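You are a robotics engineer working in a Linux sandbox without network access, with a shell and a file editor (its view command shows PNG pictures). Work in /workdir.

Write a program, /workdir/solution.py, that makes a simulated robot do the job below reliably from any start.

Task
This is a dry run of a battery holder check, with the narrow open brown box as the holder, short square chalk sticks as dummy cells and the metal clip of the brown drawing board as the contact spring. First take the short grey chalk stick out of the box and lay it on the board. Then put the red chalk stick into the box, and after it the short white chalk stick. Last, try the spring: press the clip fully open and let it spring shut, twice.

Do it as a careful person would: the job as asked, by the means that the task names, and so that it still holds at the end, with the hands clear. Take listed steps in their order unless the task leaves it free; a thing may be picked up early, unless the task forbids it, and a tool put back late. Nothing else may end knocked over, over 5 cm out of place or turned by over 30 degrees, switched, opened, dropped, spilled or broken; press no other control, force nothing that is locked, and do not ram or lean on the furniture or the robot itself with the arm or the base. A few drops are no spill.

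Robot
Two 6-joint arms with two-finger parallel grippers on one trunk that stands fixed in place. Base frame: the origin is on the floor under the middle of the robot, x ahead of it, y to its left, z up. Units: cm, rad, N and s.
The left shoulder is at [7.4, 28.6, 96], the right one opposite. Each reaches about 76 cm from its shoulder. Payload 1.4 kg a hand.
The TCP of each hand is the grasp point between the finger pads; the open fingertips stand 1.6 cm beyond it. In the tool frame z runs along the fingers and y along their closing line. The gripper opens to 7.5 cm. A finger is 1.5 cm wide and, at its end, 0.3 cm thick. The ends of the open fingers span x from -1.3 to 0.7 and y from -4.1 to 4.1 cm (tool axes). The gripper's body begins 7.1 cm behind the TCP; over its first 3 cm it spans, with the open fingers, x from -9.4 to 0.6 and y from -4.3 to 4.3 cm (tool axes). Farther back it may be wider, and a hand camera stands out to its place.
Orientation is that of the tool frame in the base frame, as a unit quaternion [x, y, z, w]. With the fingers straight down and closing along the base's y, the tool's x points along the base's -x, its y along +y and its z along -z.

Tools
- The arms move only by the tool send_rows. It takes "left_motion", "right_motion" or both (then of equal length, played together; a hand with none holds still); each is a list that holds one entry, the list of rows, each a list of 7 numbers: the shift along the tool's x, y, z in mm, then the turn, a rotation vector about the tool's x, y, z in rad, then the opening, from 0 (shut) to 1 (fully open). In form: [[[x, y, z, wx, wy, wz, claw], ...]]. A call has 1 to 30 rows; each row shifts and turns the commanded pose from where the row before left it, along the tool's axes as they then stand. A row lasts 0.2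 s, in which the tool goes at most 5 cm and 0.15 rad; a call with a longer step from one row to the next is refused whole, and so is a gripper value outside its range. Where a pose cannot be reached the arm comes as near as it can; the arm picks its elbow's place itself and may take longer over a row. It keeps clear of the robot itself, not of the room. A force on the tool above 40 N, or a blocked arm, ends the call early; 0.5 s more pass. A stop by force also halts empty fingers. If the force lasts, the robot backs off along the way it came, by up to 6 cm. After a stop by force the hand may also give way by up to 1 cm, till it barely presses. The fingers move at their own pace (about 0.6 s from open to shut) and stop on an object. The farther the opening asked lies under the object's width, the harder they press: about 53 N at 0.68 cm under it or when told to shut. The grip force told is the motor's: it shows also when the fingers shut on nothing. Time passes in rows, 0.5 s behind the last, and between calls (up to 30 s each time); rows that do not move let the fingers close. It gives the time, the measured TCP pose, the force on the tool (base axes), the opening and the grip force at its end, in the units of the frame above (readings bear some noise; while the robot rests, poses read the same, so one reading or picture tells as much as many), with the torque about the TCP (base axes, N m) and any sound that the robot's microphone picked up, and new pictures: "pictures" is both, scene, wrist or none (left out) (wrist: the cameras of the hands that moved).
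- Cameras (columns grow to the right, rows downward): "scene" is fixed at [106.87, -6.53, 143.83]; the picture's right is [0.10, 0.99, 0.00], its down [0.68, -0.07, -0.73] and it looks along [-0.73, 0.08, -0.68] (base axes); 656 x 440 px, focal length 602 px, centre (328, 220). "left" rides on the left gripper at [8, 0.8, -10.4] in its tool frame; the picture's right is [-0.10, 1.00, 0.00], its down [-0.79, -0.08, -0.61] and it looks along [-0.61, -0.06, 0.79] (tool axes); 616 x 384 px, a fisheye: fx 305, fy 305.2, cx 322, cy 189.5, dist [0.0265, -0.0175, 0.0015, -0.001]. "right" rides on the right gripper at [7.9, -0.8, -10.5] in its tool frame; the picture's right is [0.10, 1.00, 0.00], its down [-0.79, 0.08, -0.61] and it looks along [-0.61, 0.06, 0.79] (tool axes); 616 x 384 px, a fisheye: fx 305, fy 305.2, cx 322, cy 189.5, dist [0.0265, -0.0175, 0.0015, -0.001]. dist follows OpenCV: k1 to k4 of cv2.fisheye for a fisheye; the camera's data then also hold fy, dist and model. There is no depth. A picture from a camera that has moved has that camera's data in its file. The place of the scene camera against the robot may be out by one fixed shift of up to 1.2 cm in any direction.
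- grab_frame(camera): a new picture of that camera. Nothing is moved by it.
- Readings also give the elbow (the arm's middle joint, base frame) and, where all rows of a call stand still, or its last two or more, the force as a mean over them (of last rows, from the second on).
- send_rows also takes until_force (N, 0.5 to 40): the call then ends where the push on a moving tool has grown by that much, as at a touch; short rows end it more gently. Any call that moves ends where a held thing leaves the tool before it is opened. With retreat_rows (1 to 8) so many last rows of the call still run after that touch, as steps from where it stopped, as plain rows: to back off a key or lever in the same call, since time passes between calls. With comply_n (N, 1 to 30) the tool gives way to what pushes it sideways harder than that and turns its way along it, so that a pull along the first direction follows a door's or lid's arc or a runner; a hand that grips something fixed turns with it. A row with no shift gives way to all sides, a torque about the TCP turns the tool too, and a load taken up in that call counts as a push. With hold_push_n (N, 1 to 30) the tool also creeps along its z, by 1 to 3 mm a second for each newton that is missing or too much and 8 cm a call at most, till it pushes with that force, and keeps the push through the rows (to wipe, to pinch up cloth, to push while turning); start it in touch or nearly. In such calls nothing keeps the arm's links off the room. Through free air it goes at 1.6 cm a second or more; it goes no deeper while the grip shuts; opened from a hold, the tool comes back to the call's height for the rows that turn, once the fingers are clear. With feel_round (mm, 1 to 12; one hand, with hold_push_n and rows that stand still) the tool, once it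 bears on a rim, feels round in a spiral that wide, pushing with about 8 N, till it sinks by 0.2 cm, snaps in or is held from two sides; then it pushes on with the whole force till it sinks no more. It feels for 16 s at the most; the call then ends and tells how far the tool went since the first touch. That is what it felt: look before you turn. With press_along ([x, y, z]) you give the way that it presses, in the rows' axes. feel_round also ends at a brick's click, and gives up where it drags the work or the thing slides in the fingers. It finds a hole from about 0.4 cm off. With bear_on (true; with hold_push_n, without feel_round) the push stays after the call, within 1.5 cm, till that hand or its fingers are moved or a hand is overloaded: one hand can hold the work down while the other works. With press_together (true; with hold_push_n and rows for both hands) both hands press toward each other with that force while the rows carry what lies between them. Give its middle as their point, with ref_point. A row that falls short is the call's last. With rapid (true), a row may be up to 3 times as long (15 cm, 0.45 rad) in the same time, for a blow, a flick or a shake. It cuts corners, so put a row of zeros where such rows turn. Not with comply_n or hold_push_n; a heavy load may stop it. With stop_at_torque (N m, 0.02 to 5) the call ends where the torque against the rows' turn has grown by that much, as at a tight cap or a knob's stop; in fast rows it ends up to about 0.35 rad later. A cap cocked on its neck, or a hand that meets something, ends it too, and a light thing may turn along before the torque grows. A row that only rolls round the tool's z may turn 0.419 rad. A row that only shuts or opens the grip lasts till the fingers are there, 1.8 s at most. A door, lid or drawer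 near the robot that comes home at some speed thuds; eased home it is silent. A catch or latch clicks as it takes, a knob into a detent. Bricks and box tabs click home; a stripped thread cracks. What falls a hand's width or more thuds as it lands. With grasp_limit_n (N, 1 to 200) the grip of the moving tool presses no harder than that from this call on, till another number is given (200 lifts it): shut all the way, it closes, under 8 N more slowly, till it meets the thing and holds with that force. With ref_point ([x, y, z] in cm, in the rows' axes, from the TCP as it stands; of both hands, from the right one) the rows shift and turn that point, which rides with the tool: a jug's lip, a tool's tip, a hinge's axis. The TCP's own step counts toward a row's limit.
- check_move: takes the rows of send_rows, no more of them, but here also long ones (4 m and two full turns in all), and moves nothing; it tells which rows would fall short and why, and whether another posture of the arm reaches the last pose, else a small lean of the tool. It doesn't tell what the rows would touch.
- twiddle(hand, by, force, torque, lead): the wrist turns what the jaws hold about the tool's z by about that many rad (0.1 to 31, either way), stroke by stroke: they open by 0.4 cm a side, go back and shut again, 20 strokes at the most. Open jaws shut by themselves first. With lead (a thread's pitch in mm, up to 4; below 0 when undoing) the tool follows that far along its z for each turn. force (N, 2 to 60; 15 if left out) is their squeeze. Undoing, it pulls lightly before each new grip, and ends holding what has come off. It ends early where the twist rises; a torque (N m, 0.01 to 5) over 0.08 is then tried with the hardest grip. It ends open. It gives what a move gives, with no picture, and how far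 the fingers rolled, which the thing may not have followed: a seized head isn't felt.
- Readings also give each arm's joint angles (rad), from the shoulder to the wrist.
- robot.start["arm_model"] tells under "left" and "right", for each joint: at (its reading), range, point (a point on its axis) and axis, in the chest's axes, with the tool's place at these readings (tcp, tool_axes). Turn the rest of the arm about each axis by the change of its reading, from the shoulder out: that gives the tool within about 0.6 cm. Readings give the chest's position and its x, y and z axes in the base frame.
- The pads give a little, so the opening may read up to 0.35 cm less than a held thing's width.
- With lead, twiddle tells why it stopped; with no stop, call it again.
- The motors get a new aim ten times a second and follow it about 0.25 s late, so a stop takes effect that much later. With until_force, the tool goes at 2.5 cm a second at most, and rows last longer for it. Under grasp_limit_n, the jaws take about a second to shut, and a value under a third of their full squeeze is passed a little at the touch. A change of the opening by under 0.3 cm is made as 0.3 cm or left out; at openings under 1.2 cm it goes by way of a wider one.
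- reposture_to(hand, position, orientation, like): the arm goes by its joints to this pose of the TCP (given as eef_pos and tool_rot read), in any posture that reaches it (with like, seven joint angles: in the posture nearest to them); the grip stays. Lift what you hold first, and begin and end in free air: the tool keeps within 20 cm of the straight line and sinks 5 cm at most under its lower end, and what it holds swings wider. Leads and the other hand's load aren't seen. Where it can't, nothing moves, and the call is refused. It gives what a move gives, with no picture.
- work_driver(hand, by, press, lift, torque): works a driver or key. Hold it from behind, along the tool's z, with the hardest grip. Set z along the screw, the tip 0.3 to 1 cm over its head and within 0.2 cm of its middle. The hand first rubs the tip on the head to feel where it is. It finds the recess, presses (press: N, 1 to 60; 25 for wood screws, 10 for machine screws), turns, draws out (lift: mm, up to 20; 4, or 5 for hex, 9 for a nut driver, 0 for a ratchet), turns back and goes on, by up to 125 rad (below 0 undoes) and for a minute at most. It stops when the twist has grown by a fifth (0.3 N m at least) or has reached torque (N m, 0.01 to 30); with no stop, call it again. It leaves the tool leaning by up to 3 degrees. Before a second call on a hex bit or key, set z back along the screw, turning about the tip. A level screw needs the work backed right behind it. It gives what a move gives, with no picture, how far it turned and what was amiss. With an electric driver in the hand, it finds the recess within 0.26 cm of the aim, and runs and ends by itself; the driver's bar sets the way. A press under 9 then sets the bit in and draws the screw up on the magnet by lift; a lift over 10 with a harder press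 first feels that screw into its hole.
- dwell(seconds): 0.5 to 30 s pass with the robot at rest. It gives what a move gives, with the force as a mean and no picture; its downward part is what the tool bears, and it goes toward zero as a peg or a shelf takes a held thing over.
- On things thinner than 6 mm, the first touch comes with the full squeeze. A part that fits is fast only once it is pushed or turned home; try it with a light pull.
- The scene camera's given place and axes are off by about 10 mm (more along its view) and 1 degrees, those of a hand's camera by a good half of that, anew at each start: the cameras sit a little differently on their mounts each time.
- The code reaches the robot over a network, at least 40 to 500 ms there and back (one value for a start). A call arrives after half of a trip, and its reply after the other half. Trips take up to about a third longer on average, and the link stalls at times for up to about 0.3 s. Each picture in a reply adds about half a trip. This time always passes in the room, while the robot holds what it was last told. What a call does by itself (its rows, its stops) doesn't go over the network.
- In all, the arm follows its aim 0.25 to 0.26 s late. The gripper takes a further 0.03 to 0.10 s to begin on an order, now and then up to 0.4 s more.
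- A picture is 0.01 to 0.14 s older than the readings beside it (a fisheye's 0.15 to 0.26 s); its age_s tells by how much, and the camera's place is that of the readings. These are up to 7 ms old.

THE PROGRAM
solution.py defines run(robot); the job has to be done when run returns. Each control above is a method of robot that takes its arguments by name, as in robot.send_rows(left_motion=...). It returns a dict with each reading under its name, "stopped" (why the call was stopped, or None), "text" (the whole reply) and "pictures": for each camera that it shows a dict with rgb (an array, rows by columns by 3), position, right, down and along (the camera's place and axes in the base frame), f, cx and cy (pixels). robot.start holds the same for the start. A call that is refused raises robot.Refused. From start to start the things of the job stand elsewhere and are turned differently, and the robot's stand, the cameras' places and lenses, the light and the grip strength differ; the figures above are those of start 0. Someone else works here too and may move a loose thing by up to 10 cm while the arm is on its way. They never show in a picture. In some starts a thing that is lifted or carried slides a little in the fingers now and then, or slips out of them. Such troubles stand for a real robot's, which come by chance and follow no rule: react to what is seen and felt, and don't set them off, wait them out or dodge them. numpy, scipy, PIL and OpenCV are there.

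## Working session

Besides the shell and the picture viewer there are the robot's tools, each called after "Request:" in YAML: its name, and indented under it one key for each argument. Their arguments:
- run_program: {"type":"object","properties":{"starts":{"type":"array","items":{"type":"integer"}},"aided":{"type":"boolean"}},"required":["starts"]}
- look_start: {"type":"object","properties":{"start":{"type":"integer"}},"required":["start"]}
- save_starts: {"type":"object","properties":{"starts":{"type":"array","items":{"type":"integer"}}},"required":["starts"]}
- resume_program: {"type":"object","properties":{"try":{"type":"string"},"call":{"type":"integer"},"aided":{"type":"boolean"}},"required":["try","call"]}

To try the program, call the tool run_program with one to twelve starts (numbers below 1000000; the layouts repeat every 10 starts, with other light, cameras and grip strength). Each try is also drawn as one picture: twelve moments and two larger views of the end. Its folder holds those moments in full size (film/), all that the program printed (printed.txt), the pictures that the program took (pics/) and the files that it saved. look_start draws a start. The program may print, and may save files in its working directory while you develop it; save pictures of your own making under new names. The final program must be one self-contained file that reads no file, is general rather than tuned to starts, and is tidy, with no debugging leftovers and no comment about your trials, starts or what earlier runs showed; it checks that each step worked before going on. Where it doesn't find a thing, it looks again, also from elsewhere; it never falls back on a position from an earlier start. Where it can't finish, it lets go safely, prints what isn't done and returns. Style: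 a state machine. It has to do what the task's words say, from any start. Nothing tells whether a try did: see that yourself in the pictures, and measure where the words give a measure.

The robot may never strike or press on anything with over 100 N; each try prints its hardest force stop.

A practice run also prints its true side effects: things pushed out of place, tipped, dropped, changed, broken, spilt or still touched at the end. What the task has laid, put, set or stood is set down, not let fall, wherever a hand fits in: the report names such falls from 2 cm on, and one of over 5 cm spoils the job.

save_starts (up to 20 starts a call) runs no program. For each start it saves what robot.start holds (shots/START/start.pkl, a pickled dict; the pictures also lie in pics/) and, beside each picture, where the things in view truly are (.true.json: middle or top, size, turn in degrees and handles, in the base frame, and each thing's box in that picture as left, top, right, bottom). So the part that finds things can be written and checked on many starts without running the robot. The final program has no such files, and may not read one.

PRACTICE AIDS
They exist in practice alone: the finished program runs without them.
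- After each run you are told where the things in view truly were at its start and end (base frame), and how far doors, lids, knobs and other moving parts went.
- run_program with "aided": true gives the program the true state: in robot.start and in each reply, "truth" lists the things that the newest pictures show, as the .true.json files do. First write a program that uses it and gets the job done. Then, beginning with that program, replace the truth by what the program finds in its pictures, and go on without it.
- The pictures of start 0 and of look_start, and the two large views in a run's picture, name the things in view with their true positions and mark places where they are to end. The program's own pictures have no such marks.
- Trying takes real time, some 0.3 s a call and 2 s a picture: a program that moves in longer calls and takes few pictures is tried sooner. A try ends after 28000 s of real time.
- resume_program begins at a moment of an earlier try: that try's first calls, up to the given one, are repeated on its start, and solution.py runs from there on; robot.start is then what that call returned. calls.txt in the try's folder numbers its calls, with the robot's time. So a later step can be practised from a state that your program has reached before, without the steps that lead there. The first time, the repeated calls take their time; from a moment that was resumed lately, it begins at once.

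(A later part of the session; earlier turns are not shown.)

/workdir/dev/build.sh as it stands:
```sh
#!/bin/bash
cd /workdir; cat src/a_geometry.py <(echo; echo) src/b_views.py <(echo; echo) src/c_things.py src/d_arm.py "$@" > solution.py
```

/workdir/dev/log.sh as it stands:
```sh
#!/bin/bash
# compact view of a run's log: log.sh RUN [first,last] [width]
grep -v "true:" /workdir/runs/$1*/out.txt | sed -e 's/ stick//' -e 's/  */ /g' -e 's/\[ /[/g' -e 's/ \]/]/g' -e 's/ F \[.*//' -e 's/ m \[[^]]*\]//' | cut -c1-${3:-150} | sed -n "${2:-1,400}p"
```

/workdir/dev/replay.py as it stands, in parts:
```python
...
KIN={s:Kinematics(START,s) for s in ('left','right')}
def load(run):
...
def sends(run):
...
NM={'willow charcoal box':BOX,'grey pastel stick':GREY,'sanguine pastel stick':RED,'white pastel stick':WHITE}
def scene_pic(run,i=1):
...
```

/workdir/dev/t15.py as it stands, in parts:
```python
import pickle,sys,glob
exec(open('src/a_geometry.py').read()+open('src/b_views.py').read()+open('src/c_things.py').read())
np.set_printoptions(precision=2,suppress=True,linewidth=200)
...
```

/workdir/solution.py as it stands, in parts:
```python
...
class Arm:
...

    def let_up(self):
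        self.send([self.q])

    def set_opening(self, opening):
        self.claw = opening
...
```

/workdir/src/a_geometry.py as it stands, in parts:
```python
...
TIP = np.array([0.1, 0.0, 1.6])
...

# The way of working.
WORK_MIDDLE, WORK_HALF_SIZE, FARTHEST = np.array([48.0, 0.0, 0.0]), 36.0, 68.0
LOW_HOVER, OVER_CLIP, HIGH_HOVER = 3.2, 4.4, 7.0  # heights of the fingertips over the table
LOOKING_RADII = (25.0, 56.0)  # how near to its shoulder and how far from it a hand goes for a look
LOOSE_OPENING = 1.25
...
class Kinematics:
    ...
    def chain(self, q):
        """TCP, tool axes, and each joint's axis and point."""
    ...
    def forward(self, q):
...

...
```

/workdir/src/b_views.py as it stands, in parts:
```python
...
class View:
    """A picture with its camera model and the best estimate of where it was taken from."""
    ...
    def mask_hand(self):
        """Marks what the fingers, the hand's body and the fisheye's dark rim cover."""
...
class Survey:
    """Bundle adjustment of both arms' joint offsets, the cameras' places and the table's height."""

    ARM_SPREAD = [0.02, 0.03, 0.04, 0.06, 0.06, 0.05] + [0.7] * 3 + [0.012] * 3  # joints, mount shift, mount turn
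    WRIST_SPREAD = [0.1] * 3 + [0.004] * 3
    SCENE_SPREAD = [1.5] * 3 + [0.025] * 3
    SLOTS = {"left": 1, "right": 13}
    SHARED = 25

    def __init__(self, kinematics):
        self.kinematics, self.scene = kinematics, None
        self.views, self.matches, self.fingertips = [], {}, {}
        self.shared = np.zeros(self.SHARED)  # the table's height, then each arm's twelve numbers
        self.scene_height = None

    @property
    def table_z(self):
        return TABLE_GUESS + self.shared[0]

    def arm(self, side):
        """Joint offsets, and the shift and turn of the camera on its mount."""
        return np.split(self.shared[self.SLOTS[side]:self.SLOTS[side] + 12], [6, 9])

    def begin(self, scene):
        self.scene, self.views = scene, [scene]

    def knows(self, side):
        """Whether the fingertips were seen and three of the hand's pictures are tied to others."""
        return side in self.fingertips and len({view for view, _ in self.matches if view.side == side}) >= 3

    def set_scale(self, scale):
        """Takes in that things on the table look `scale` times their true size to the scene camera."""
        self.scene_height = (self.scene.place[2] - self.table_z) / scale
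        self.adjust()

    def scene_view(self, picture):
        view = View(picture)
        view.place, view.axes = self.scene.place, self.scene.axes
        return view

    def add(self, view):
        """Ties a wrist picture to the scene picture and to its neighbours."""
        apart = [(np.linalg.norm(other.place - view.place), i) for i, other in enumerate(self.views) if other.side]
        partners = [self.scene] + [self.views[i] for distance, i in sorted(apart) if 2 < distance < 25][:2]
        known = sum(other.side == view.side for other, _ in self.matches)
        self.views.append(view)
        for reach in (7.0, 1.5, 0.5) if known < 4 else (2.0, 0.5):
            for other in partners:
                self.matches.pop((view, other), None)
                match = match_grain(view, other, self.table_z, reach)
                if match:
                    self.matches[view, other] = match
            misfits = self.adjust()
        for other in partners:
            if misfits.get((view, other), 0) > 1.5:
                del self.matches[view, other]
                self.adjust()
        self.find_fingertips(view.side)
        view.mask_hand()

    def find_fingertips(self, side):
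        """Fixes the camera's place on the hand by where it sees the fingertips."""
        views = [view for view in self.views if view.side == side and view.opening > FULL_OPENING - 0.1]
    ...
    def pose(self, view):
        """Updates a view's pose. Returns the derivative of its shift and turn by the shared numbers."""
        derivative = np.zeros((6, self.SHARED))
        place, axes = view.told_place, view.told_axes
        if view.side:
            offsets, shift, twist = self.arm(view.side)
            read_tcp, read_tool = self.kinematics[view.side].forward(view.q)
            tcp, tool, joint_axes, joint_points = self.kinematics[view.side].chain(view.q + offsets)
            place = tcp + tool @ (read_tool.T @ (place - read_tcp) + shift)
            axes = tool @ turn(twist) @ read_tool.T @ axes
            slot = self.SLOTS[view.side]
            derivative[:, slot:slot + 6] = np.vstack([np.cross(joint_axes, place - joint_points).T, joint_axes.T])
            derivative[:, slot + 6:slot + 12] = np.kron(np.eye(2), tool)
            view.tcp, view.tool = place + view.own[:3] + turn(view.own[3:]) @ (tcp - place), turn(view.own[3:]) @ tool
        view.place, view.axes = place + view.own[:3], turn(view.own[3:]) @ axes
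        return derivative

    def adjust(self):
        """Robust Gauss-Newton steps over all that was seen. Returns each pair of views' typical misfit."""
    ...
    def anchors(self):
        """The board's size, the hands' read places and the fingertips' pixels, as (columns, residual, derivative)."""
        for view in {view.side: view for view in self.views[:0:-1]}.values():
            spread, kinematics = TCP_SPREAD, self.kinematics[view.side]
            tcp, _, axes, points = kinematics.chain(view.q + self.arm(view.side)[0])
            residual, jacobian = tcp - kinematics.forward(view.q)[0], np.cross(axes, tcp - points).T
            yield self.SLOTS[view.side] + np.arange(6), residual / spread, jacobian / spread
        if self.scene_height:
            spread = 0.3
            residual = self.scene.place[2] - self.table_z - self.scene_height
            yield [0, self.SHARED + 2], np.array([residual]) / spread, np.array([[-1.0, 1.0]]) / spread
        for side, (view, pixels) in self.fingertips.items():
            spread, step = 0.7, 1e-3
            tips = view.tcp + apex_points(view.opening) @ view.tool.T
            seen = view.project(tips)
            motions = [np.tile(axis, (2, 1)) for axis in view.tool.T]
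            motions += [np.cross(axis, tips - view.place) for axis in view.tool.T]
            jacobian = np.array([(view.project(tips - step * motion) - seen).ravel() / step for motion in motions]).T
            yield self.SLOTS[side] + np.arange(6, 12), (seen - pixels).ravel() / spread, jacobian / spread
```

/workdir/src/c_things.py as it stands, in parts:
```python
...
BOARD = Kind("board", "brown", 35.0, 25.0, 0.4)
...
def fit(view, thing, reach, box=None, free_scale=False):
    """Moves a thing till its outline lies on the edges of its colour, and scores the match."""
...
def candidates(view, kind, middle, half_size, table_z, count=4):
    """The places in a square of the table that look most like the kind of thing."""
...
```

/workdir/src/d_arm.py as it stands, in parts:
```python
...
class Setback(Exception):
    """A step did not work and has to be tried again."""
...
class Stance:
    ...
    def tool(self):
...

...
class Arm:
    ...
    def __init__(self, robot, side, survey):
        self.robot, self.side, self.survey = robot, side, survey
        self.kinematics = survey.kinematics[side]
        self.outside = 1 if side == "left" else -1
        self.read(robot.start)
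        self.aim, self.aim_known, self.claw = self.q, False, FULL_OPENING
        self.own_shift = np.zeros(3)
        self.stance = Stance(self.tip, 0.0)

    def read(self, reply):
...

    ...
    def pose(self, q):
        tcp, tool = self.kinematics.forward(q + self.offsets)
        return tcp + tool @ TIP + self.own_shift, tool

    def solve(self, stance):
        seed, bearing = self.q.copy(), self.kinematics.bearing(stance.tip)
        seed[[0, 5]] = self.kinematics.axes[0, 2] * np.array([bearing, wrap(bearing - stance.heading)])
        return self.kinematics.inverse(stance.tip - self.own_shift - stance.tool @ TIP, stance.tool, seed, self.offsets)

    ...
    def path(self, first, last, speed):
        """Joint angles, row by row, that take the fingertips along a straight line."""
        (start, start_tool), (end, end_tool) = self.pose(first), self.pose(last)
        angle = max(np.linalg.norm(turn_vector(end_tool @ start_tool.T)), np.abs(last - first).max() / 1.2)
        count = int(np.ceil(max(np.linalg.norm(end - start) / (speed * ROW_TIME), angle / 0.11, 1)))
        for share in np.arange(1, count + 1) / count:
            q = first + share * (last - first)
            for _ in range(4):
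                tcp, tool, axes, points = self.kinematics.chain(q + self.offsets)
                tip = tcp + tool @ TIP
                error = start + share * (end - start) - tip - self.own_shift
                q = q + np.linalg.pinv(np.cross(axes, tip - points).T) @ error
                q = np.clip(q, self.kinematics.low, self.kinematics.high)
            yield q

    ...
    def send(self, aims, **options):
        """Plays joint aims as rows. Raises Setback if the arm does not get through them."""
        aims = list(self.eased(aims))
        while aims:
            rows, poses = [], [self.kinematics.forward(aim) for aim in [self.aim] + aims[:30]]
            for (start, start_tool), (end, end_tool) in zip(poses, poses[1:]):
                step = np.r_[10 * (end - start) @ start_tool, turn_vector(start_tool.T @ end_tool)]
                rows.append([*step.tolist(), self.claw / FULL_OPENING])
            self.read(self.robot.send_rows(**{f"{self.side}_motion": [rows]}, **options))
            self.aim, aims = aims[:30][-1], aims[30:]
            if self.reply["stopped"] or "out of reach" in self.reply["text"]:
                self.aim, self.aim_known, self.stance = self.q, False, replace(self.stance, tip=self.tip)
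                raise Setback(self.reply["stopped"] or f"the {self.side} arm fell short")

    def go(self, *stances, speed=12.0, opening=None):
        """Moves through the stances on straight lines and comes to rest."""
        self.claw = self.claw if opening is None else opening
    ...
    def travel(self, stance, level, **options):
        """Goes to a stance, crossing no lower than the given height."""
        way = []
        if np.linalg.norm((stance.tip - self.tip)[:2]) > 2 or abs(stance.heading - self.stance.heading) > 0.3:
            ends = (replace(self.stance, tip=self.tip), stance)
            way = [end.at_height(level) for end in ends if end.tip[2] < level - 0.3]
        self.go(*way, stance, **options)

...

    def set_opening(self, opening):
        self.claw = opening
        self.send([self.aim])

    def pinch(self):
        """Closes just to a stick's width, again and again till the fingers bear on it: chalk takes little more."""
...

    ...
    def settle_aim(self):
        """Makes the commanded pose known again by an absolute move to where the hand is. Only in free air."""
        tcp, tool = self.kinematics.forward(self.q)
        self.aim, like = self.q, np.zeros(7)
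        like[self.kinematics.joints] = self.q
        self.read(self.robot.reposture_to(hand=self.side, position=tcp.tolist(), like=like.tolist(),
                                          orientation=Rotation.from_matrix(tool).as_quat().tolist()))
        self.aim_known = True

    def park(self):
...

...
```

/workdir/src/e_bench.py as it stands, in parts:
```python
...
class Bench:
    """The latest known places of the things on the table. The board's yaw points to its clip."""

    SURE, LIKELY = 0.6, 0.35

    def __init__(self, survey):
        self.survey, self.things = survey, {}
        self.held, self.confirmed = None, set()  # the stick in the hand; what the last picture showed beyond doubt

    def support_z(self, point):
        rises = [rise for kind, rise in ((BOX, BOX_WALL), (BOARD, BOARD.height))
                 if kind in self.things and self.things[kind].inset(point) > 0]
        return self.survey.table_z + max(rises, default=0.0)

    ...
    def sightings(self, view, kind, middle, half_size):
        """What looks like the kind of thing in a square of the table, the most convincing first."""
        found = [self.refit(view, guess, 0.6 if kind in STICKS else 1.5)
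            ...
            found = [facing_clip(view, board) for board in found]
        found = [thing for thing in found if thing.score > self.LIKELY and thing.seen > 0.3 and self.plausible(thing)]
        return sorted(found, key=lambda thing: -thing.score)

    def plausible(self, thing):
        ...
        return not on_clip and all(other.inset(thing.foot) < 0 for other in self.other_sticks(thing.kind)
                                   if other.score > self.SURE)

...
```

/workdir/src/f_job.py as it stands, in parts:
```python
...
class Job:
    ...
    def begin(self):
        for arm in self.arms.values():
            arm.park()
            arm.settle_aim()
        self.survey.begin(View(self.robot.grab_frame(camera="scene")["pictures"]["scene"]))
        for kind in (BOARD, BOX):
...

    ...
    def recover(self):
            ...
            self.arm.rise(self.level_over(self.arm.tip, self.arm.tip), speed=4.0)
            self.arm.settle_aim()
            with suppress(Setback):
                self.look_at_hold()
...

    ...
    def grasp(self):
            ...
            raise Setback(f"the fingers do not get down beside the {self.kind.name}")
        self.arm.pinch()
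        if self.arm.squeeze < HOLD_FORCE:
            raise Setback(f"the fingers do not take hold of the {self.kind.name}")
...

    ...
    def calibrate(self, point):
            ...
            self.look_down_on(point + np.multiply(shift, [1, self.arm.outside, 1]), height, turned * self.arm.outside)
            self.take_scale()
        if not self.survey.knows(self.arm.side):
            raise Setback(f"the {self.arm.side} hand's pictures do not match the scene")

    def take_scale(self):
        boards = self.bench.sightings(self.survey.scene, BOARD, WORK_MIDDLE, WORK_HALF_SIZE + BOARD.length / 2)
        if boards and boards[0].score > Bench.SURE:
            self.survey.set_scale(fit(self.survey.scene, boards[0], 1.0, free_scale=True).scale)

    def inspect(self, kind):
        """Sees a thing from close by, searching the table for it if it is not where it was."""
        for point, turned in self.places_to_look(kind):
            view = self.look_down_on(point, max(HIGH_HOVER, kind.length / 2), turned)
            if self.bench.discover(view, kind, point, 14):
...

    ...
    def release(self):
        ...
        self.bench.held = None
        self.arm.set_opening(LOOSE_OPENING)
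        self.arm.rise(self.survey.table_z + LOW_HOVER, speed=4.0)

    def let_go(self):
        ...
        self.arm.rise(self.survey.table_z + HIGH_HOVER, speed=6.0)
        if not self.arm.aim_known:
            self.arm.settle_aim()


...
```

```bash
cd /workdir && python - <<'EOF'
p='src/b_views.py'; s=open(p).read()
a=s.index("    def set_scale"); b=s.index("    def scene_view")
s=s[:a]+'''    def take_scale(self):
        """Fixes the scene camera's height over the table by how large it sees the board."""
        for guess in candidates(self.scene, BOARD, WORK_MIDDLE, WORK_HALF_SIZE + BOARD.length / 2, self.table_z, 1):
            board = fit(self.scene, fit(self.scene, guess, 1.5), 1.5, free_scale=True)
            if board.score > SURE:
                self.scene_height = (self.scene.place[2] - self.table_z) / board.scale
                self.adjust()

'''+s[b:]
s=s.replace("""        self.find_fingertips(view.side)
        view.mask_hand()
""","""        self.find_fingertips(view.side)
        if known < 12:
            self.take_scale()
        view.mask_hand()
""")
s=s.replace("for view in {view.side: view for view in self.views[:0:-1]}.values():","for view in self.views[1:]:")
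open(p,'w').write(s)
p='src/a_geometry.py'; s=open(p).read()
s=s.replace("# The way of working.\n","# The way of working.\nSURE, LIKELY = 0.6, 0.35  # scores of a thing's match with a picture\n")
open(p,'w').write(s)
p='src/e_bench.py'; s=open(p).read()
s=s.replace("    SURE, LIKELY = 0.6, 0.35\n\n","").replace("self.SURE","SURE").replace("self.LIKELY","LIKELY")
open(p,'w').write(s)
p='src/f_job.py'; s=open(p).read()
a=s.index("    def take_scale"); b=s.index("    def inspect")
s=s[:a]+s[b:]
s=s.replace("            self.take_scale()\n","").replace("Bench.SURE","SURE")
open(p,'w').write(s)
EOF
cat > tmp/t.py <<'EOF'
exec(open('dev/replay.py').read())
run,TCP_SPREAD=sys.argv[1],float(sys.argv[2])
S=Survey(KIN); S.begin(View(scene_pic(run))); b=Bench(S); E=[];O=[];G=[]
for i,d in enumerate(load(run)):
    v=View(d['pic'],d['side'],d['q'],d['opening']); S.pose(v); v.mask_hand(); S.add(v)
    for t in d['truth']:
        if t['name'] in NM and NM[t['name']].name==d['held']: E.append(np.array(t['centre'])-[0,0,.32]-(v.tcp+v.tool@TIP)+[0,0,S.table_z-76])
    O.append(S.table_z); ray=S.scene.axes[:,2]; G.append((S.scene.place+ray*(S.table_z-S.scene.place[2])/ray[2])[:2])
own=np.array([v.own for v in S.views[1:]])
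print(run,TCP_SPREAD,'err',np.mean(E,0),np.std(E,0),'tz',np.array(O)[[2,5,10,-1]],'own',np.std(own[:,:3]).round(3),'gauge range',np.ptp(G[2:],0),'jump',np.abs(np.diff(G[2:],axis=0)).max().round(2))
EOF
for r in 029 030_start1 030_start3 030_start4; do for s in 100 0.6 0.3; do echo $r $s; done; done | OMP_NUM_THREADS=1 xargs -P2 -L1 python tmp/t.py | sort
```

```text
029 0.3 err [-0.16 -0.13 -0.23] [0.14 0.15 0.24] tz [75.9  75.85 76.03 76.16] own 0.068 gauge range [0.22 0.39] jump 0.22
029 0.6 err [-0.19 -0.13 -0.23] [0.13 0.16 0.24] tz [75.85 75.85 76.06 76.17] own 0.067 gauge range [0.18 0.41] jump 0.25
029 100.0 err [-0.25  0.01 -0.22] [0.1  0.19 0.24] tz [75.51 75.78 76.13 76.2 ] own 0.066 gauge range [0.15 0.62] jump 0.42
030_start1 0.3 err [-1.36  0.39 -0.33] [0.35 0.3  0.14] tz [75.83 75.54 75.6  75.91] own 0.24 gauge range [0.78 1.13] jump 0.47
030_start1 0.6 err [-2.13  0.16 -0.27] [0.34 0.17 0.15] tz [75.94 75.78 75.81 76.04] own 0.149 gauge range [0.77 0.4 ] jump 0.44
030_start1 100.0 err [-2.72  0.17 -0.22] [0.29 0.12 0.17] tz [76.28 76.74 76.1  76.32] own 0.076 gauge range [1.16 0.9 ] jump 0.53
030_start3 0.3 err [-0.33  0.17 -0.22] [0.17 0.05 0.15] tz [75.82 75.74 75.77 75.95] own 0.074 gauge range [0.23 0.6 ] jump 0.2
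030_start3 0.6 err [-0.53  0.08 -0.22] [0.18 0.05 0.15] tz [75.89 75.8  75.81 75.97] own 0.064 gauge range [0.2  0.55] jump 0.23
030_start3 100.0 err [-0.6  -0.36 -0.22] [0.2  0.09 0.16] tz [76.03 75.94 75.95 75.97] own 0.056 gauge range [0.15 0.37] jump 0.37
030_start4 0.3 err [-0.12 -0.26 -0.28] [0.1  0.25 0.24] tz [75.8  75.72 75.82 76.07] own 0.094 gauge range [0.21 0.21] jump 0.1
030_start4 0.6 err [-0.12 -0.26 -0.28] [0.12 0.26 0.24] tz [75.77 75.72 75.8  76.03] own 0.092 gauge range [0.17 0.24] jump 0.09
030_start4 100.0 err [-0.12 -0.25 -0.28] [0.13 0.26 0.24] tz [75.57 75.85 75.74 75.95] own 0.091 gauge range [0.25 0.3 ] jump 0.17
```

```bash
cd /workdir && python - <<'EOF'
p='src/b_views.py'; s=open(p).read()
s=s.replace("""    ARM_SPREAD = [0.02, 0.03, 0.04, 0.06, 0.06, 0.05] + [0.7] * 3 + [0.012] * 3  # joints, mount shift, mount turn
""","""    ARM_SPREAD = [0.02, 0.03, 0.04, 0.06, 0.06, 0.05] + [0.7] * 3 + [0.012] * 3 + [BS] * 3
""")
s=s.replace("""    SLOTS = {"left": 1, "right": 13}
    SHARED = 25
""","""    SLOTS = {"left": 1, "right": 16}
    SHARED = 31
""")
s=s.replace("each arm's twelve numbers","each arm's fifteen numbers")
s=s.replace('''        """Joint offsets, and the shift and turn of the camera on its mount."""
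        return np.split(self.shared[self.SLOTS[side]:self.SLOTS[side] + 12], [6, 9])''','''        """Joint offsets, the shift and turn of the camera on its mount, and the shift of the whole arm."""
        return np.split(self.shared[self.SLOTS[side]:self.SLOTS[side] + 15], [6, 9, 12])''')
s=s.replace("offsets, shift, twist = self.arm(view.side)","offsets, shift, twist, arm_shift = self.arm(view.side)")
s=s.replace("""            derivative[:, slot + 6:slot + 12] = np.kron(np.eye(2), tool)
""","""            derivative[:, slot + 6:slot + 12] = np.kron(np.eye(2), tool)
            derivative[:3, slot + 12:slot + 15] = np.eye(3)
            place, tcp = place + arm_shift, tcp + arm_shift
""")
s=s.replace("""            tcp, _, axes, points = kinematics.chain(view.q + self.arm(view.side)[0])
            residual, jacobian = tcp - kinematics.forward(view.q)[0], np.cross(axes, tcp - points).T
            yield self.SLOTS[view.side] + np.arange(6), residual / spread, jacobian / spread
""","""            offsets, *_, arm_shift = self.arm(view.side)
            tcp, _, axes, points = kinematics.chain(view.q + offsets)
            residual = tcp + arm_shift - kinematics.forward(view.q)[0]
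            jacobian = np.c_[np.cross(axes, tcp - points).T, np.eye(3)]
            yield self.SLOTS[view.side] + np.r_[:6, 12:15], residual / spread, jacobian / spread
""")
open(p,'w').write(s)
EOF
sed -i '1i import sys; BS=float(sys.argv[3])' tmp/t.py; sed -i "s/'jump',np.abs(np.diff(G\[2:\],axis=0)).max().round(2))/BS,S.arm('right')[3],S.arm('left')[3],np.degrees(S.arm('right')[0]).round(1))/" tmp/t.py
for r in 029 030_start1 030_start3 030_start4; do for s in "1.0 2" "2.0 2"; do echo $r $s; done; done | OMP_NUM_THREADS=1 xargs -P2 -L1 python tmp/t.py | sort
```

```text
029 1.0 err [-0.16 -0.1  -0.22] [0.12 0.17 0.24] tz [75.86 75.85 76.01 76.12] own 0.065 gauge range [0.23 0.26] 2.0 [-0.06  0.18 -0.22] [-0.23  0.4   0.38] [-0.3  0.1 -0.8  0.6 -0.2 -1.3]
029 2.0 err [-0.29 -0.06 -0.23] [0.12 0.17 0.24] tz [75.79 75.85 76.   76.11] own 0.065 gauge range [0.33 0.22] 2.0 [-0.01  0.2  -0.23] [-0.15  0.41  0.37] [-0.4  0.1 -0.7  0.5 -0.2 -1.3]
030_start1 1.0 err [-0.39  0.88 -0.23] [0.21 0.07 0.16] tz [76.02 75.68 75.6  75.87] own 0.077 gauge range [0.37 0.7 ] 2.0 [-2.63 -0.47 -0.56] [ 0.98 -0.58 -0.26] [-0.2  0.7 -2.9 -3.3  0.4 -2.4]
030_start1 2.0 err [-0.45  0.84 -0.23] [0.21 0.08 0.17] tz [76.1  75.87 75.67 75.9 ] own 0.077 gauge range [0.44 0.8 ] 2.0 [-2.65 -0.36 -0.53] [ 1.05 -0.49 -0.19] [-0.3  0.7 -3.  -3.3  0.4 -2.4]
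030_start3 1.0 err [-0.02  0.24 -0.21] [0.19 0.08 0.14] tz [75.8  75.75 75.79 75.92] own 0.056 gauge range [0.25 0.5 ] 2.0 [-0.58 -0.27  0.1 ] [ 0.03  0.29 -0.37] [ 0.7  0.   0.2 -2.   1.5 -1.8]
030_start3 2.0 err [ 0.03  0.21 -0.23] [0.2  0.12 0.16] tz [75.82 75.79 75.82 75.95] own 0.054 gauge range [0.34 0.58] 2.0 [-0.45 -0.54  0.13] [-0.16  0.09 -0.32] [ 1.   0.1  0.  -1.9  1.5 -1.8]
030_start4 1.0 err [-0.09 -0.21 -0.29] [0.12 0.23 0.25] tz [75.64 75.6  75.76 76.05] own 0.087 gauge range [0.13 0.21] 2.0 [ 0.15 -0.21  0.1 ] [-0.27  0.81  0.16] [-0.7 -0.2  0.7 -0.6 -2.2  1.5]
030_start4 2.0 err [-0.02 -0.13 -0.29] [0.11 0.23 0.25] tz [75.41 75.43 75.63 75.97] own 0.087 gauge range [0.32 0.36] 2.0 [ 0.13 -0.29  0.03] [-0.32  0.75  0.09] [-0.7 -0.2  0.7 -0.6 -2.2  1.5]
```

```bash
cd /workdir && python - <<'EOF'
p='src/b_views.py'; s=open(p).read()
s=s.replace("[BS] * 3","[2.0] * 3").replace("spread, kinematics = TCP_SPREAD,","spread, kinematics = 1.5,")
s=s.replace("Bundle adjustment of both arms' joint offsets, the cameras' places and the table's height.","Bundle adjustment of both arms' offsets, the cameras' places and the table's height.")
open(p,'w').write(s)
p='src/d_arm.py'; s=open(p).read()
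s=s.replace("self.own_shift = np.zeros(3)\n","self.own_shift = np.zeros(3)  # what the last picture added to the arm's model\n")
s=s.replace("""    @property
    def tip(self):""","""    @property
    def shift(self):
        return self.survey.arm(self.side)[3] + self.own_shift

    @property
    def tip(self):""")
s=s.replace("tool @ TIP + self.own_shift, tool","tool @ TIP + self.shift, tool").replace("stance.tip - self.own_shift","stance.tip - self.shift").replace("- tip - self.own_shift","- tip - self.shift")
open(p,'w').write(s)
EOF
grep -n "own_shift\|let_up" src/*.py; dev/build.sh src/e_bench.py src/f_job.py dev/debug.py; cat > dev/brief.sh <<'EOF'
#!/bin/bash
# the telling lines of runs: brief.sh RUN
for d in /workdir/runs/$1*; do echo "== $(basename $d)"; grep -v "true:" $d/out.txt | sed -e 's/ stick//' -e 's/  */ /g' -e 's/\[ /[/g' -e 's/ \]/]/g' | grep "${2:-!!}" | cut -c1-${3:-130}; done
EOF
chmod +x dev/brief.sh
```

```text
src/d_arm.py:52:        self.own_shift = np.zeros(3)  # what the last picture added to the arm's model
src/d_arm.py:66:        return self.survey.arm(self.side)[3] + self.own_shift
src/d_arm.py:217:        self.own_shift = self.own_shift + view.tcp + view.tool @ TIP - self.tip
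```

Request:
run_program:
  starts: [4,2,8]
  aided: true

```text
start 4: the program ran to its end; ended at 280 s after 153 calls; force stops 0; side effects: none; picture: runs/034_start4/film.png
truly, at the start (base frame, cm): grey pastel stick middle [53.0, -14.0, 76.5], turned 0.0 degrees; drawing board top [41.0, 16.1, 76.4], turned 1.0 degrees; sanguine pastel stick middle [32.2, -5.7, 76.3], turned 90.0 degrees; willow box top [53.0, -14.0, 76.1], turned -90.0 degrees; white pastel stick middle [37.7, -9.3, 76.3], turned 65.0 degrees; drawing board clip middle [40.7, 31.5, 77.4], turned to -0.0 degrees (shut 0.0, open 32.0); drawing board middle [41.0, 17.3, 76.9], turned 1.0 degrees; finished leaf study middle [71.5, 24.5, 76.0], its own corners [[56.1, 34.2, 76.0], [57.2, 13.2, 76.0], [86.9, 14.8, 76.2], [85.8, 35.7, 76.0]], 100% lying open; sandpaper block middle [62.0, -52.0, 76.4], turned -70.0 degrees
truly, at the end (base frame, cm): grey pastel stick middle [39.8, 11.4, 76.7], turned 51.0 degrees; drawing board top [41.0, 16.1, 76.4], turned 1.0 degrees; sanguine pastel stick middle [52.8, -17.2, 76.5], turned 90.0 degrees; willow box top [52.8, -13.9, 76.1], turned -90.0 degrees; white pastel stick middle [52.7, -10.2, 76.5], turned 90.0 degrees; drawing board clip middle [40.7, 31.5, 77.4], turned to -0.0 degrees (shut 0.0, open 32.0); drawing board middle [41.0, 17.3, 76.9], turned 1.0 degrees; willow charcoal box middle [52.8, -13.9, 76.9], turned -90.0 degrees
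truly, parts that move: drawing board clip turns from 0 (shut) to 32 (open) degrees: -0 at the start, -0 to 32 on the way, -0 at the end
Setback in lift: the red stick has slipped out of the fingers
Setback in lift: the white stick has slipped out of the fingers
The job is done.

start 2: the program ran to its end; ended at 231 s after 141 calls; force stops 0; side effects: none; picture: runs/034_start2/film.png
truly, at the start (base frame, cm): grey pastel stick middle [58.0, -9.0, 76.5], turned 0.0 degrees; drawing board top [48.0, 21.2, 76.4], turned -180.0 degrees; sanguine pastel stick middle [47.9, -2.2, 76.3], turned 161.0 degrees; willow box top [58.0, -9.0, 76.1], turned -90.0 degrees; white pastel stick middle [50.6, -7.9, 76.3], turned -41.0 degrees; drawing board clip middle [48.0, 5.8, 77.4], turned to -0.0 degrees (shut 0.0, open 32.0); drawing board middle [48.0, 20.0, 76.9], turned -180.0 degrees; willow charcoal box middle [58.0, -9.0, 76.9], turned -90.0 degrees; sandpaper block middle [67.0, -47.0, 76.4], turned -70.0 degrees; sponge middle [65.5, -71.0, 77.6]
truly, at the end (base frame, cm): grey pastel stick middle [40.9, 14.1, 76.7], turned 52.0 degrees; drawing board top [48.0, 21.2, 76.4], turned -180.0 degrees; sanguine pastel stick middle [56.0, -12.7, 76.5], turned 87.0 degrees; willow box top [57.3, -9.2, 76.1], turned -90.0 degrees; white pastel stick middle [57.6, -12.9, 76.5], turned -91.0 degrees; drawing board clip middle [48.0, 5.7, 77.4], turned to -0.0 degrees (shut 0.0, open 32.0); drawing board middle [48.0, 20.0, 76.9], turned -180.0 degrees
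truly, parts that move: drawing board clip turns from 0 (shut) to 32 (open) degrees: -0 at the start, -0 to 32 on the way, -0 at the end
Setback in grasp: the right arm fell short
Setback in set_down: the right arm fell short
Setback in set_down: the right arm fell short
The job is done.

start 8: the program ran to its end; ended at 246 s after 136 calls; force stops 0; side effects: none; picture: runs/034_start8/film.png
truly, at the start (base frame, cm): grey pastel stick middle [58.0, -9.0, 76.5], turned 0.0 degrees; drawing board top [44.2, 22.5, 76.4], turned 172.0 degrees; sanguine pastel stick middle [49.0, -15.0, 76.3], turned 88.0 degrees; willow box top [58.0, -9.0, 76.1], turned -90.0 degrees; white pastel stick middle [34.7, -12.4, 76.3], turned -114.0 degrees; drawing board clip middle [42.1, 7.2, 77.4], turned to -0.0 degrees (shut 0.0, open 32.0); drawing board middle [44.0, 21.3, 76.9], turned 172.0 degrees; willow charcoal box middle [58.0, -9.0, 76.9], turned -90.0 degrees; soft charcoal pencil middle [71.7, -22.5, 76.3], turned -170.0 degrees
truly, at the end (base frame, cm): grey pastel stick middle [37.7, 16.2, 76.7], turned 55.0 degrees; drawing board top [44.2, 22.5, 76.4], turned 172.0 degrees; sanguine pastel stick middle [57.9, -11.8, 76.5], turned -91.0 degrees; willow box top [57.6, -8.7, 76.1], turned -90.0 degrees; white pastel stick middle [58.3, -4.5, 76.5], turned -89.0 degrees; drawing board clip middle [42.1, 7.2, 77.4], turned to -0.0 degrees (shut 0.0, open 32.0); drawing board middle [44.0, 21.3, 76.9], turned 172.0 degrees
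truly, parts that move: drawing board clip turns from 0 (shut) to 32 (open) degrees: -0 at the start, -0 to 32 on the way, -0 at the end
Setback in lift: the white stick has slipped out of the fingers
The job is done.
```

```bash
cd /workdir && cat > dev/steps.py <<'EOF'
exec(open('/workdir/dev/replay.py').read())
# steps.py RUN t0 t1 [name]
for s in sends(sys.argv[1]):
    if float(sys.argv[2])<=s['t']<=float(sys.argv[3]):
        tr=[(t['name'][:4],t.get('centre'),t.get('yaw'),t.get('tilt')) for t in s['truth'] if 'centre' in t and any(t['name'].startswith(n) for n in sys.argv[4:])]
        print(s['state'][:6],round(s['t']),s['tip'],s['w'],s['sq'],'dq',np.degrees(s['aim']-s['q']).round(1),s['stopped'] or '',*tr)
EOF
dev/brief.sh 034 '!!\|^lift\|press \|released' | cut -c1-100; dev/log.sh 034_start2 1,400 150 | grep -B2 '!!'; python - <<'EOF'
import pickle
for s in pickle.load(open('/workdir/runs/034_start2/sends.pkl','rb')):
    if 'out of reach' in s['text']: print(s['t'],s['q'].round(2),[l for l in s['text'].split('\n') if 'reach' in l])
EOF
```

```text
== 034_start2
 !! Setback('the right arm fell short')
lift grey t53 tip [57.96 -8.43 0.45] w 0.65 1.9 hpr [0.86 20.63 0.] F [-4.1, -1.9, 4.5]
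 !! Setback('the right arm fell short')
lift red t96 tip [47.84 -1.27 0.21] w 0.65 3.9 hpr [-18.88 3.44 0.] F [2.4, 1.9, 3.8]
 !! Setback('the right arm fell short')
lift white t135 tip [50.6 -7.13 0.05] w 0.63 4.6 hpr [-40.01 0. 0.] F [0.5, 0.3, 4.6]
 press 8.0 [17.24 0.02 3.13] 0.0 [4.9 -3.1 9.1]
 press 11.0 [17.29 -0.05 3.02] 0.0 [-3.4 2.6 9.4]
 press 14.0 [17.61 -0.03 2.31] 0.49 [-5.4 4.7 10.9]
 press 17.0 [18.05 -0.09 1.62] 1.14 [0.8 -0.8 14.7]
 press 20.0 [18.1 -0.24 1.41] 1.14 [-3.6 2.9 19.3]
 press 23.0 [18.11 -0.15 1.43] 1.14 [-3.4 3.8 22.]
 released 1.15
 press 8.0 [17.21 -0.24 3.01] 0.0 [-6.7 5.2 6.6]
 press 11.0 [17.36 -0.31 2.94] 0.0 [3.2 -3.5 11.]
 press 14.0 [17.82 -0.36 2.15] 0.71 [-0.9 1.5 11.5]
 press 17.0 [18.07 -0.38 1.63] 1.18 [1.6 -1.3 15.2]
 press 20.0 [18.06 -0.4 1.45] 1.18 [1.3 -1.7 20.1]
 press 23.0 [18.13 -0.45 1.38] 1.18 [-0.5 0. 21.8]
 released 1.08
== 034_start4
lift grey t42 tip [52.99 -13.79 0.51] w 0.62 2.8 hpr [0.41 17.19 0.] F [1.8, 1.4, 5.2]
lift red t83 tip [32.09 -5.54 0.18] w 0.76 3.5 hpr [90.56 0. 0.] F [0.6, 2.5, 5.7]
 !! Setback('the red has slipped out of the fingers')
lift red t105 tip [31.89 -5.7 0.19] w 0.62 3.2 hpr [90.31 0. 0.] F [-2.3, -1.5, 4.8]
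lift white t145 tip [37.58 -9.03 0.09] w 0.78 2.5 hpr [65.04 0. 0.] F [0.5, 0.9, 5.1]
 !! Setback('the white has slipped out of the fingers')
lift white t169 tip [37.56 -9.04 0.11] w 0.64 4.2 hpr [65.13 0. 0.] F [1.8, 1.4, 5.4]
 press 8.0 [17.38 0.21 3.31] 0.0 [1.8 -0.2 8.3]
 press 11.0 [17.43 0.16 3.31] 0.0 [0.5 -0.8 10.7]
 press 14.0 [17.51 0.23 3.09] 0.02 [0.2 -0.2 12.]
 press 17.0 [17.96 0.27 2.26] 0.83 [-1.7 -0.9 11.4]
 press 20.0 [18.18 0.25 1.98] 1.11 [1.9 -1.3 18.4]
 press 23.0 [18.17 0.23 1.94] 1.11 [1.1 -0.8 21.9]
 press 26.0 [18.11 0.48 1.78] 1.11 [-0.4 -1. 26.]
 released 1.5
 press 8.0 [17.3 0.13 3.32] 0.0 [1.4 0. 8.6]
 press 11.0 [17.25 0.2 3.28] 0.0 [1.2 -0.5 10.]
 press 14.0 [17.49 0.21 3.07] 0.1 [0.6 0. 11.5]
 press 17.0 [17.91 0.16 2.44] 0.72 [0.7 -0.3 13.1]
 press 20.0 [18.13 0.22 1.95] 1.16 [1.1 -0.5 17.3]
 press 23.0 [18.14 0.28 1.87] 1.16 [-0.7 -1.1 23.1]
 press 26.0 [18.19 0.36 1.77] 1.16 [-0.2 -0.9 25.4]
 released 1.52
== 034_start8
lift grey t49 tip [58.11 -9.45 0.36] w 0.63 3.3 hpr [0.41 24.06 3.44] F [-1.4, -0.5, 4.7]
lift red t87 tip [49.19 -15.86 0.07] w 0.63 2.2 hpr [88.54 0. 0.] F [2.2, 1.1, 5.8]
lift white t126 tip [34.9 -12.99 0.06] w 0.69 2.3 hpr [66.19 0. 0.] F [1.8, 1.4, 5.0]
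 !! Setback('the white has slipped out of the fingers')
lift white t145 tip [34.4 -13.11 0.1] w 0.67 2.0 hpr [66.01 0. 0.] F [0.4, -0.6, 4.7]
 press 8.0 [17.29 -0.04 3.33] 0.0 [1.5 -0.7 7.1]
 press 11.0 [17.36 -0.05 3.27] 0.0 [0.5 0.4 10.4]
 press 14.0 [17.55 -0.06 2.93] 0.24 [0.8 -0.8 12.8]
 press 17.0 [18.01 -0.06 1.99] 1.18 [1.5 -1.9 13.6]
 press 20.0 [18.09 -0.07 1.93] 1.18 [-1.8 1.8 19.3]
 press 23.0 [18.08 -0.09 1.85] 1.18 [3.2 -1.8 22.4]
 released 1.45
 press 8.0 [17.16 -0.06 3.26] 0.0 [-2.1 3.2 7.1]
 press 11.0 [17.17 -0.07 3.19] 0.0 [-2.3 3.3 9.8]
 press 14.0 [17.45 -0.05 2.77] 0.36 [0.4 0.1 12.9]
 press 17.0 [17.88 -0.07 2.] 1.16 [-1.2 1.5 13.1]
 press 20.0 [17.96 -0.13 1.83] 1.16 [-0.4 2.9 18.7]
 press 23.0 [18.05 -0.15 1.8] 1.16 [0. 0.2 22.7]
 released 1.5
 look#4 t29 [57.77 -8.35 3.05] err [-0.15 0.21 -0.36] tz 75.86 | boar 47.9 20.9 y-90 s0.94 v0.19 | box 58.1 -8.4 y90 s0.96 v0.87 | grey 58.1 -8.4 y0 s
grasp grey t29 tip [57.77 -8.35 3.05] w 2.82 0.1 hpr [0.43 20.63 0.]
 !! Setback('the right arm fell short')
--
 brown 0.95 0.91
set_down grey t63 tip [40.53 15.19 3.23] w 0.63 2.0 hpr [52.57 20.63 0.]
 !! Setback('the right arm fell short')
--
 hold red 58.1 -11.0 y-85 s0.89 v0.39 [-0.19 -0.06 0.] 0.03 3.1
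set_down red t103 tip [58.16 -11.19 3.2] w 0.63 3.1 hpr [-86.64 3.44 6.88]
 !! Setback('the right arm fell short')
36.2 [0.42 1.14 0.85 0.75 1.73 0.4 ] ["right hand out of reach, approached as far as the arm can: row 1 (row 1: the arm can't take that pose from this posture; short by 0.0 cm and 0.07 rad)"]
68.8 [0.93 1.16 0.79 0.76 1.6  0.03] ["right hand out of reach, approached as far as the arm can: row 1 (row 1: the arm can't take that pose from this posture; short by 0.0 cm and 0.07 rad)"]
108.7 [0.29 1.13 0.87 1.02 1.66 1.88] ["right hand out of reach, approached as far as the arm can: row 1 (row 1: the arm can't take that pose from this posture; short by 0.0 cm and 0.052 rad)"]
```

```bash
cd /workdir && python dev/steps.py 034_start2 28 38; python dev/steps.py 034_start2 62 70;  python dev/steps.py 034_start2 102 122 sang will; grep -c "" runs/034_start2/calls.txt; sed -n 14,20p runs/034_start2/calls.txt
```

```text
align_ 29 [57.67 -8.57  3.11] 2.82 0.1 dq [ 0.1  0.   1.1 -1.   0.1 -0. ] 
grasp 31 [57.98 -8.46  0.49] 2.82 0.1 dq [-0.1  0.8  1.2 -1.4 -0.1 -0.3] 
grasp 32 [57.81 -8.5   0.33] 2.82 0.0 dq [ 0.   2.   0.4  1.  -0.   0.1] 
grasp 34 [57.84 -8.53  0.43] 1.22 0.0 dq [ 0.   2.1  0.4  0.9 -0.1  0.1] 
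grasp 34 [57.88 -8.53  0.4 ] 0.66 0.5 dq [ 0.   1.8  1.1  0.5 -0.2  0.1] 
grasp 36 [58.09 -8.36  0.62] 1.28 0.0 dq [0. 0. 0. 0. 0. 0.] 
recove 37 [58.09 -8.36  0.62] 1.28 0.0 dq [0. 0. 0. 0. 0. 0.] 
carry 62 [40.48 15.12  3.07] 0.63 2.1 dq [ 0.1  0.   1.7 -1.2 -0.2 -0.2] 
carry 63 [40.48 15.12  3.07] 0.63 2.0 dq [ 0.1  0.   1.7 -1.2 -0.2 -0.2] 
set_do 66 [40.82 15.21  1.29] 0.63 2.5 dq [-0.   1.4  1.6 -2.5 -0.2 -0.1] 
set_do 67 [40.59 15.27  1.14] 0.63 1.6 dq [-0.1  2.6  0.8  0.2 -0.   0. ] 
set_do 69 [40.89 15.4   1.39] 1.22 0.1 dq [0. 0. 0. 0. 0. 0.] 
recove 70 [40.89 15.4   1.39] 1.22 0.0 dq [0. 0. 0. 0. 0. 0.] 
carry 102 [ 57.98 -11.46   2.98] 0.63 3.6 dq [-0.2 -0.7 -0.2 -0.1  0.1  0.3]  ('sang', [58.0, -11.9, 79.2], 93.0, 7) ('will', [57.5, -9.1, 76.9], -89.0, 0)
carry 103 [ 58.07 -11.44   3.09] 0.63 3.1 dq [-0.2 -0.6 -0.2  0.   0.1  0.3]  ('sang', [58.0, -12.0, 79.2], 93.0, 7) ('will', [57.5, -9.1, 76.9], -89.0, 0)
set_do 106 [ 57.54 -11.68   0.24] 0.65 3.9 dq [-0.1  1.   0.6 -0.6 -0.1  0.3]  ('sang', [57.5, -12.5, 76.5], 89.0, 3) ('will', [57.5, -9.1, 76.9], -89.0, 0)
set_do 108 [ 57.48 -11.62   0.15] 0.63 3.7 dq [-0.   1.7  0.7  0.7  0.8 -0. ]  ('sang', [57.5, -12.5, 76.5], 89.0, 3) ('will', [57.5, -9.1, 76.9], -89.0, 0)
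set_do 109 [ 57.64 -11.5    0.4 ] 1.22 0.1 dq [0. 0. 0. 0. 0. 0.]  ('sang', [57.6, -12.5, 76.5], 89.0, 0) ('will', [57.6, -9.1, 76.9], -89.0, 0)
recove 110 [ 57.64 -11.5    0.4 ] 1.22 0.1 dq [0. 0. 0. 0. 0. 0.]  ('sang', [57.6, -12.5, 76.5], 89.0, 0) ('will', [57.6, -9.1, 76.9], -89.0, 0)
recove 112 [ 56.61 -11.93   4.84] 1.22 0.0 dq [  0.3   3.9 -14.4   9.5   0.1   0.5]  ('sang', [56.3, -12.7, 76.5], 88.0, 0) ('will', [57.3, -9.2, 76.9], -90.0, 0)
recove 113 [ 57.15 -11.67   8.25] 1.22 0.0 dq [  0.2   9.3 -22.1  13.1  -0.1   0.3]  ('sang', [56.3, -12.7, 76.5], 88.0, 0) ('will', [57.3, -9.2, 76.9], -90.0, 0)
find_s 118 [ 54.71 -12.52   6.64] 7.5 0.1 dq [ 0.3 -0.2  1.1 -0.6 -0.1 -0.2]  ('sang', [56.3, -12.7, 76.5], 88.0, 0) ('will', [57.3, -9.2, 76.9], -90.0, 0)
find_s 119 [ 54.71 -12.52   6.64] 7.5 0.1 dq [ 0.3 -0.2  1.1 -0.6 -0.1 -0.2]  ('sang', [56.3, -12.7, 76.5], 88.0, 0) ('will', [57.3, -9.2, 76.9], -90.0, 0)
find_s 121 [48.21 -8.26  7.02] 7.5 0.0 dq [ 0.1  1.  -0.7  0.4  0.2  0.2]  ('sang', [56.3, -12.7, 76.5], 88.0, 0) ('will', [57.3, -9.2, 76.9], -90.0, 0)
141
14 27.8 s send_rows
15 28.7 s send_rows
16 31.1 s send_rows
17 32.5 s send_rows
18 33.5 s send_rows
19 34.5 s send_rows
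20 36.2 s send_rows
```

```bash
cd /workdir && python - <<'EOF'
p='src/d_arm.py'; s=open(p).read()
s=s.replace("""            if self.reply["stopped"] or "out of reach" in self.reply["text"]:
                self.aim, self.aim_known, self.stance = self.q, False, replace(self.stance, tip=self.tip)
                raise Setback(self.reply["stopped"] or f"the {self.side} arm fell short")
""","""            if self.reply["stopped"] or "out of reach" in self.reply["text"]:
                self.aim_known = False
            if self.reply["stopped"]:
                self.aim, self.stance = self.q, replace(self.stance, tip=self.tip)
                raise Setback(self.reply["stopped"])
""")
s=s.replace('''Raises Setback if the arm does not get through them.''','''Raises Setback if the arm is stopped.''')
s=s.replace("""        way = []
        if np.linalg.norm""","""        if not self.aim_known:
            self.settle_aim()
        way = []
        if np.linalg.norm""")
s=s.replace('''"""Goes to a stance, crossing no lower than the given height."""''','''"""Goes from free air to a stance, crossing no lower than the given height."""''')
s=s.replace("""    def set_opening(self""","""    def let_up(self):
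        self.send([self.q])

    def set_opening(self""")
s=s.replace(" Only in free air.","")
open(p,'w').write(s)
p='src/f_job.py'; s=open(p).read()
s=s.replace("        self.arm.pinch()\n","        self.arm.let_up()\n        self.arm.pinch()\n")
s=s.replace("        self.arm.set_opening(LOOSE_OPENING)\n        self.arm.rise","        self.arm.let_up()\n        self.arm.set_opening(LOOSE_OPENING)\n        self.arm.rise")
s=s.replace("""        if not self.arm.aim_known:
            self.arm.settle_aim()
""","")
s=s.replace("            self.arm.settle_aim()\n            with suppress","            with suppress")
s=s.replace("            arm.park()\n            arm.settle_aim()\n","            arm.park()\n")
open(p,'w').write(s)
EOF
grep -n "settle_aim" src/*.py; dev/build.sh src/e_bench.py src/f_job.py dev/debug.py
```

```text
src/d_arm.py:152:            self.settle_aim()
src/d_arm.py:198:    def settle_aim(self):
```

Request:
run_program:
  starts: [5,6,7,9]
  aided: true

```text
start 5: the program ran to its end; ended at 277 s after 167 calls; force stops 0; side effects: none; picture: runs/035_start5/film.png
truly, at the start (base frame, cm): grey pastel stick middle [58.0, -14.0, 76.5], turned 0.0 degrees; drawing board top [48.0, 16.2, 76.4], turned 180.0 degrees; sanguine pastel stick middle [49.8, -7.1, 76.3], turned -2.0 degrees; willow box top [58.0, -14.0, 76.1], turned -90.0 degrees; white pastel stick middle [38.7, -13.0, 76.3], turned 147.0 degrees; drawing board clip middle [48.0, 0.8, 77.4], turned to -0.0 degrees (shut 0.0, open 32.0); drawing board middle [48.0, 15.0, 76.9], turned 180.0 degrees; willow charcoal box middle [58.0, -14.0, 76.9], turned -90.0 degrees
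truly, at the end (base frame, cm): grey pastel stick middle [43.7, 9.0, 76.7], turned 46.0 degrees; drawing board top [48.0, 16.2, 76.4], turned 180.0 degrees; sanguine pastel stick middle [58.2, -17.2, 76.5], turned -90.0 degrees; willow box top [57.8, -14.0, 76.1], turned -90.0 degrees; white pastel stick middle [58.2, -10.3, 76.5], turned 91.0 degrees; drawing board clip middle [48.0, 0.8, 77.4], turned to -0.0 degrees (shut 0.0, open 32.0); drawing board middle [48.0, 15.0, 76.9], turned 180.0 degrees
truly, parts that move: drawing board clip turns from 0 (shut) to 32 (open) degrees: -0 at the start, -0 to 32 on the way, -0 at the end
Setback in carry: the hand does not come to rest over the box
Setback in carry: the hand does not come to rest over the box
Setback in carry: a pose is out of the right arm's reach
The job is done.

start 6: the program ran to its end; ended at 244 s after 162 calls; force stops 0; side effects: none; picture: runs/035_start6/film.png
truly, at the start (base frame, cm): grey pastel stick middle [53.0, -14.0, 76.5], turned 0.0 degrees; drawing board top [39.0, 18.2, 76.4], turned 4.0 degrees; sanguine pastel stick middle [33.3, -16.6, 76.3], turned 52.0 degrees; willow box top [53.0, -14.0, 76.1], turned -90.0 degrees; white pastel stick middle [44.3, -15.2, 76.3], turned 95.0 degrees; drawing board clip middle [38.0, 33.6, 77.4], turned to -0.0 degrees (shut 0.0, open 32.0); drawing board middle [38.9, 19.4, 76.9], turned 4.0 degrees; willow charcoal box middle [53.0, -14.0, 76.9], turned -90.0 degrees; finished leaf study middle [71.5, 24.5, 76.0], its own corners [[56.1, 34.2, 76.0], [57.2, 13.2, 76.0], [86.9, 14.8, 76.2], [85.8, 35.7, 76.0]], 100% lying open; sandpaper block middle [62.0, -52.0, 76.4], turned -70.0 degrees
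truly, at the end (base frame, cm): grey pastel stick middle [39.7, 12.8, 76.7], turned 53.0 degrees; drawing board top [39.0, 18.2, 76.4], turned 4.0 degrees; sanguine pastel stick middle [53.1, -17.4, 76.5], turned 90.0 degrees; willow box top [53.0, -14.1, 76.1], turned -90.0 degrees; white pastel stick middle [52.9, -10.4, 76.5], turned 90.0 degrees; drawing board clip middle [38.0, 33.6, 77.4], turned to -0.0 degrees (shut 0.0, open 32.0); drawing board middle [38.9, 19.4, 76.9], turned 4.0 degrees; willow charcoal box middle [53.0, -14.1, 76.9], turned -90.0 degrees
truly, parts that move: drawing board clip turns from 0 (shut) to 32 (open) degrees: -0 at the start, -0 to 32 on the way, -0 at the end
Setback in carry: the hand does not come to rest over the board
Setback in find_clip: the board is not where it was
The job is done.

start 7: the program ran to its end; ended at 296 s after 163 calls; force stops 0; side effects: none; picture: runs/035_start7/film.png
truly, at the start (base frame, cm): grey pastel stick middle [58.0, -14.0, 76.5], turned 0.0 degrees; drawing board top [48.0, 16.2, 76.4], turned 180.0 degrees; sanguine pastel stick middle [46.7, -21.0, 76.3], turned 177.0 degrees; willow box top [58.0, -14.0, 76.1], turned -90.0 degrees; white pastel stick middle [38.5, -16.1, 76.3], turned 31.0 degrees; drawing board clip middle [48.0, 0.8, 77.4], turned to -0.0 degrees (shut 0.0, open 32.0); drawing board middle [48.0, 15.0, 76.9], turned 180.0 degrees; willow charcoal box middle [58.0, -14.0, 76.9], turned -90.0 degrees
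truly, at the end (base frame, cm): grey pastel stick middle [43.9, 9.4, 76.7], turned 47.0 degrees; drawing board top [48.0, 16.2, 76.4], turned 180.0 degrees; sanguine pastel stick middle [58.5, -17.1, 76.5], turned 90.0 degrees; willow box top [58.1, -13.8, 76.1], turned -89.0 degrees; white pastel stick middle [58.8, -10.5, 76.5], turned -90.0 degrees; drawing board clip middle [48.0, 0.8, 77.4], turned to -0.0 degrees (shut 0.0, open 32.0); drawing board middle [48.0, 15.0, 76.9], turned 180.0 degrees
truly, parts that move: drawing board clip turns from 0 (shut) to 32 (open) degrees: -0 at the start, -0 to 32 on the way, -0 at the end; compass leg turns from 0 (shut) to 45 (open) degrees: 0 at the start, 0 to 0 on the way, 0 at the end
Setback in carry: the hand does not come to rest over the box
Setback in carry: the hand does not come to rest over the box
Setback in carry: the hand does not come to rest over the box
The job is done.

start 9: the program ran to its end; ended at 299 s after 175 calls; force stops 0; side effects: none; picture: runs/035_start9/film.png
truly, at the start (base frame, cm): grey pastel stick middle [58.0, -14.0, 76.5], turned 0.0 degrees; drawing board top [45.1, 14.7, 76.4], turned 13.0 degrees; sanguine pastel stick middle [43.7, -7.6, 76.3], turned -172.0 degrees; willow box top [58.0, -14.0, 76.1], turned -90.0 degrees; white pastel stick middle [41.5, -13.1, 76.3], turned 53.0 degrees; drawing board clip middle [41.6, 29.8, 77.4], turned to -0.0 degrees (shut 0.0, open 32.0); drawing board middle [44.8, 15.9, 76.9], turned 13.0 degrees
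truly, at the end (base frame, cm): grey pastel stick middle [43.7, 8.3, 76.7], turned 45.0 degrees; drawing board top [45.1, 14.7, 76.4], turned 13.0 degrees; sanguine pastel stick middle [57.7, -17.2, 76.5], turned 91.0 degrees; willow box top [57.5, -14.1, 76.1], turned -89.0 degrees; white pastel stick middle [57.7, -10.5, 76.5], turned -88.0 degrees; drawing board clip middle [41.6, 29.8, 77.4], turned to -0.0 degrees (shut 0.0, open 32.0); drawing board middle [44.8, 15.9, 76.9], turned 13.0 degrees
truly, parts that move: drawing board clip turns from 0 (shut) to 32 (open) degrees: -0 at the start, -0 to 32 on the way, -0 at the end
Setback in carry: the hand does not come to rest over the box
Setback in carry: the hand does not come to rest over the box
Setback in carry: the hand does not come to rest over the box
The job is done.
```

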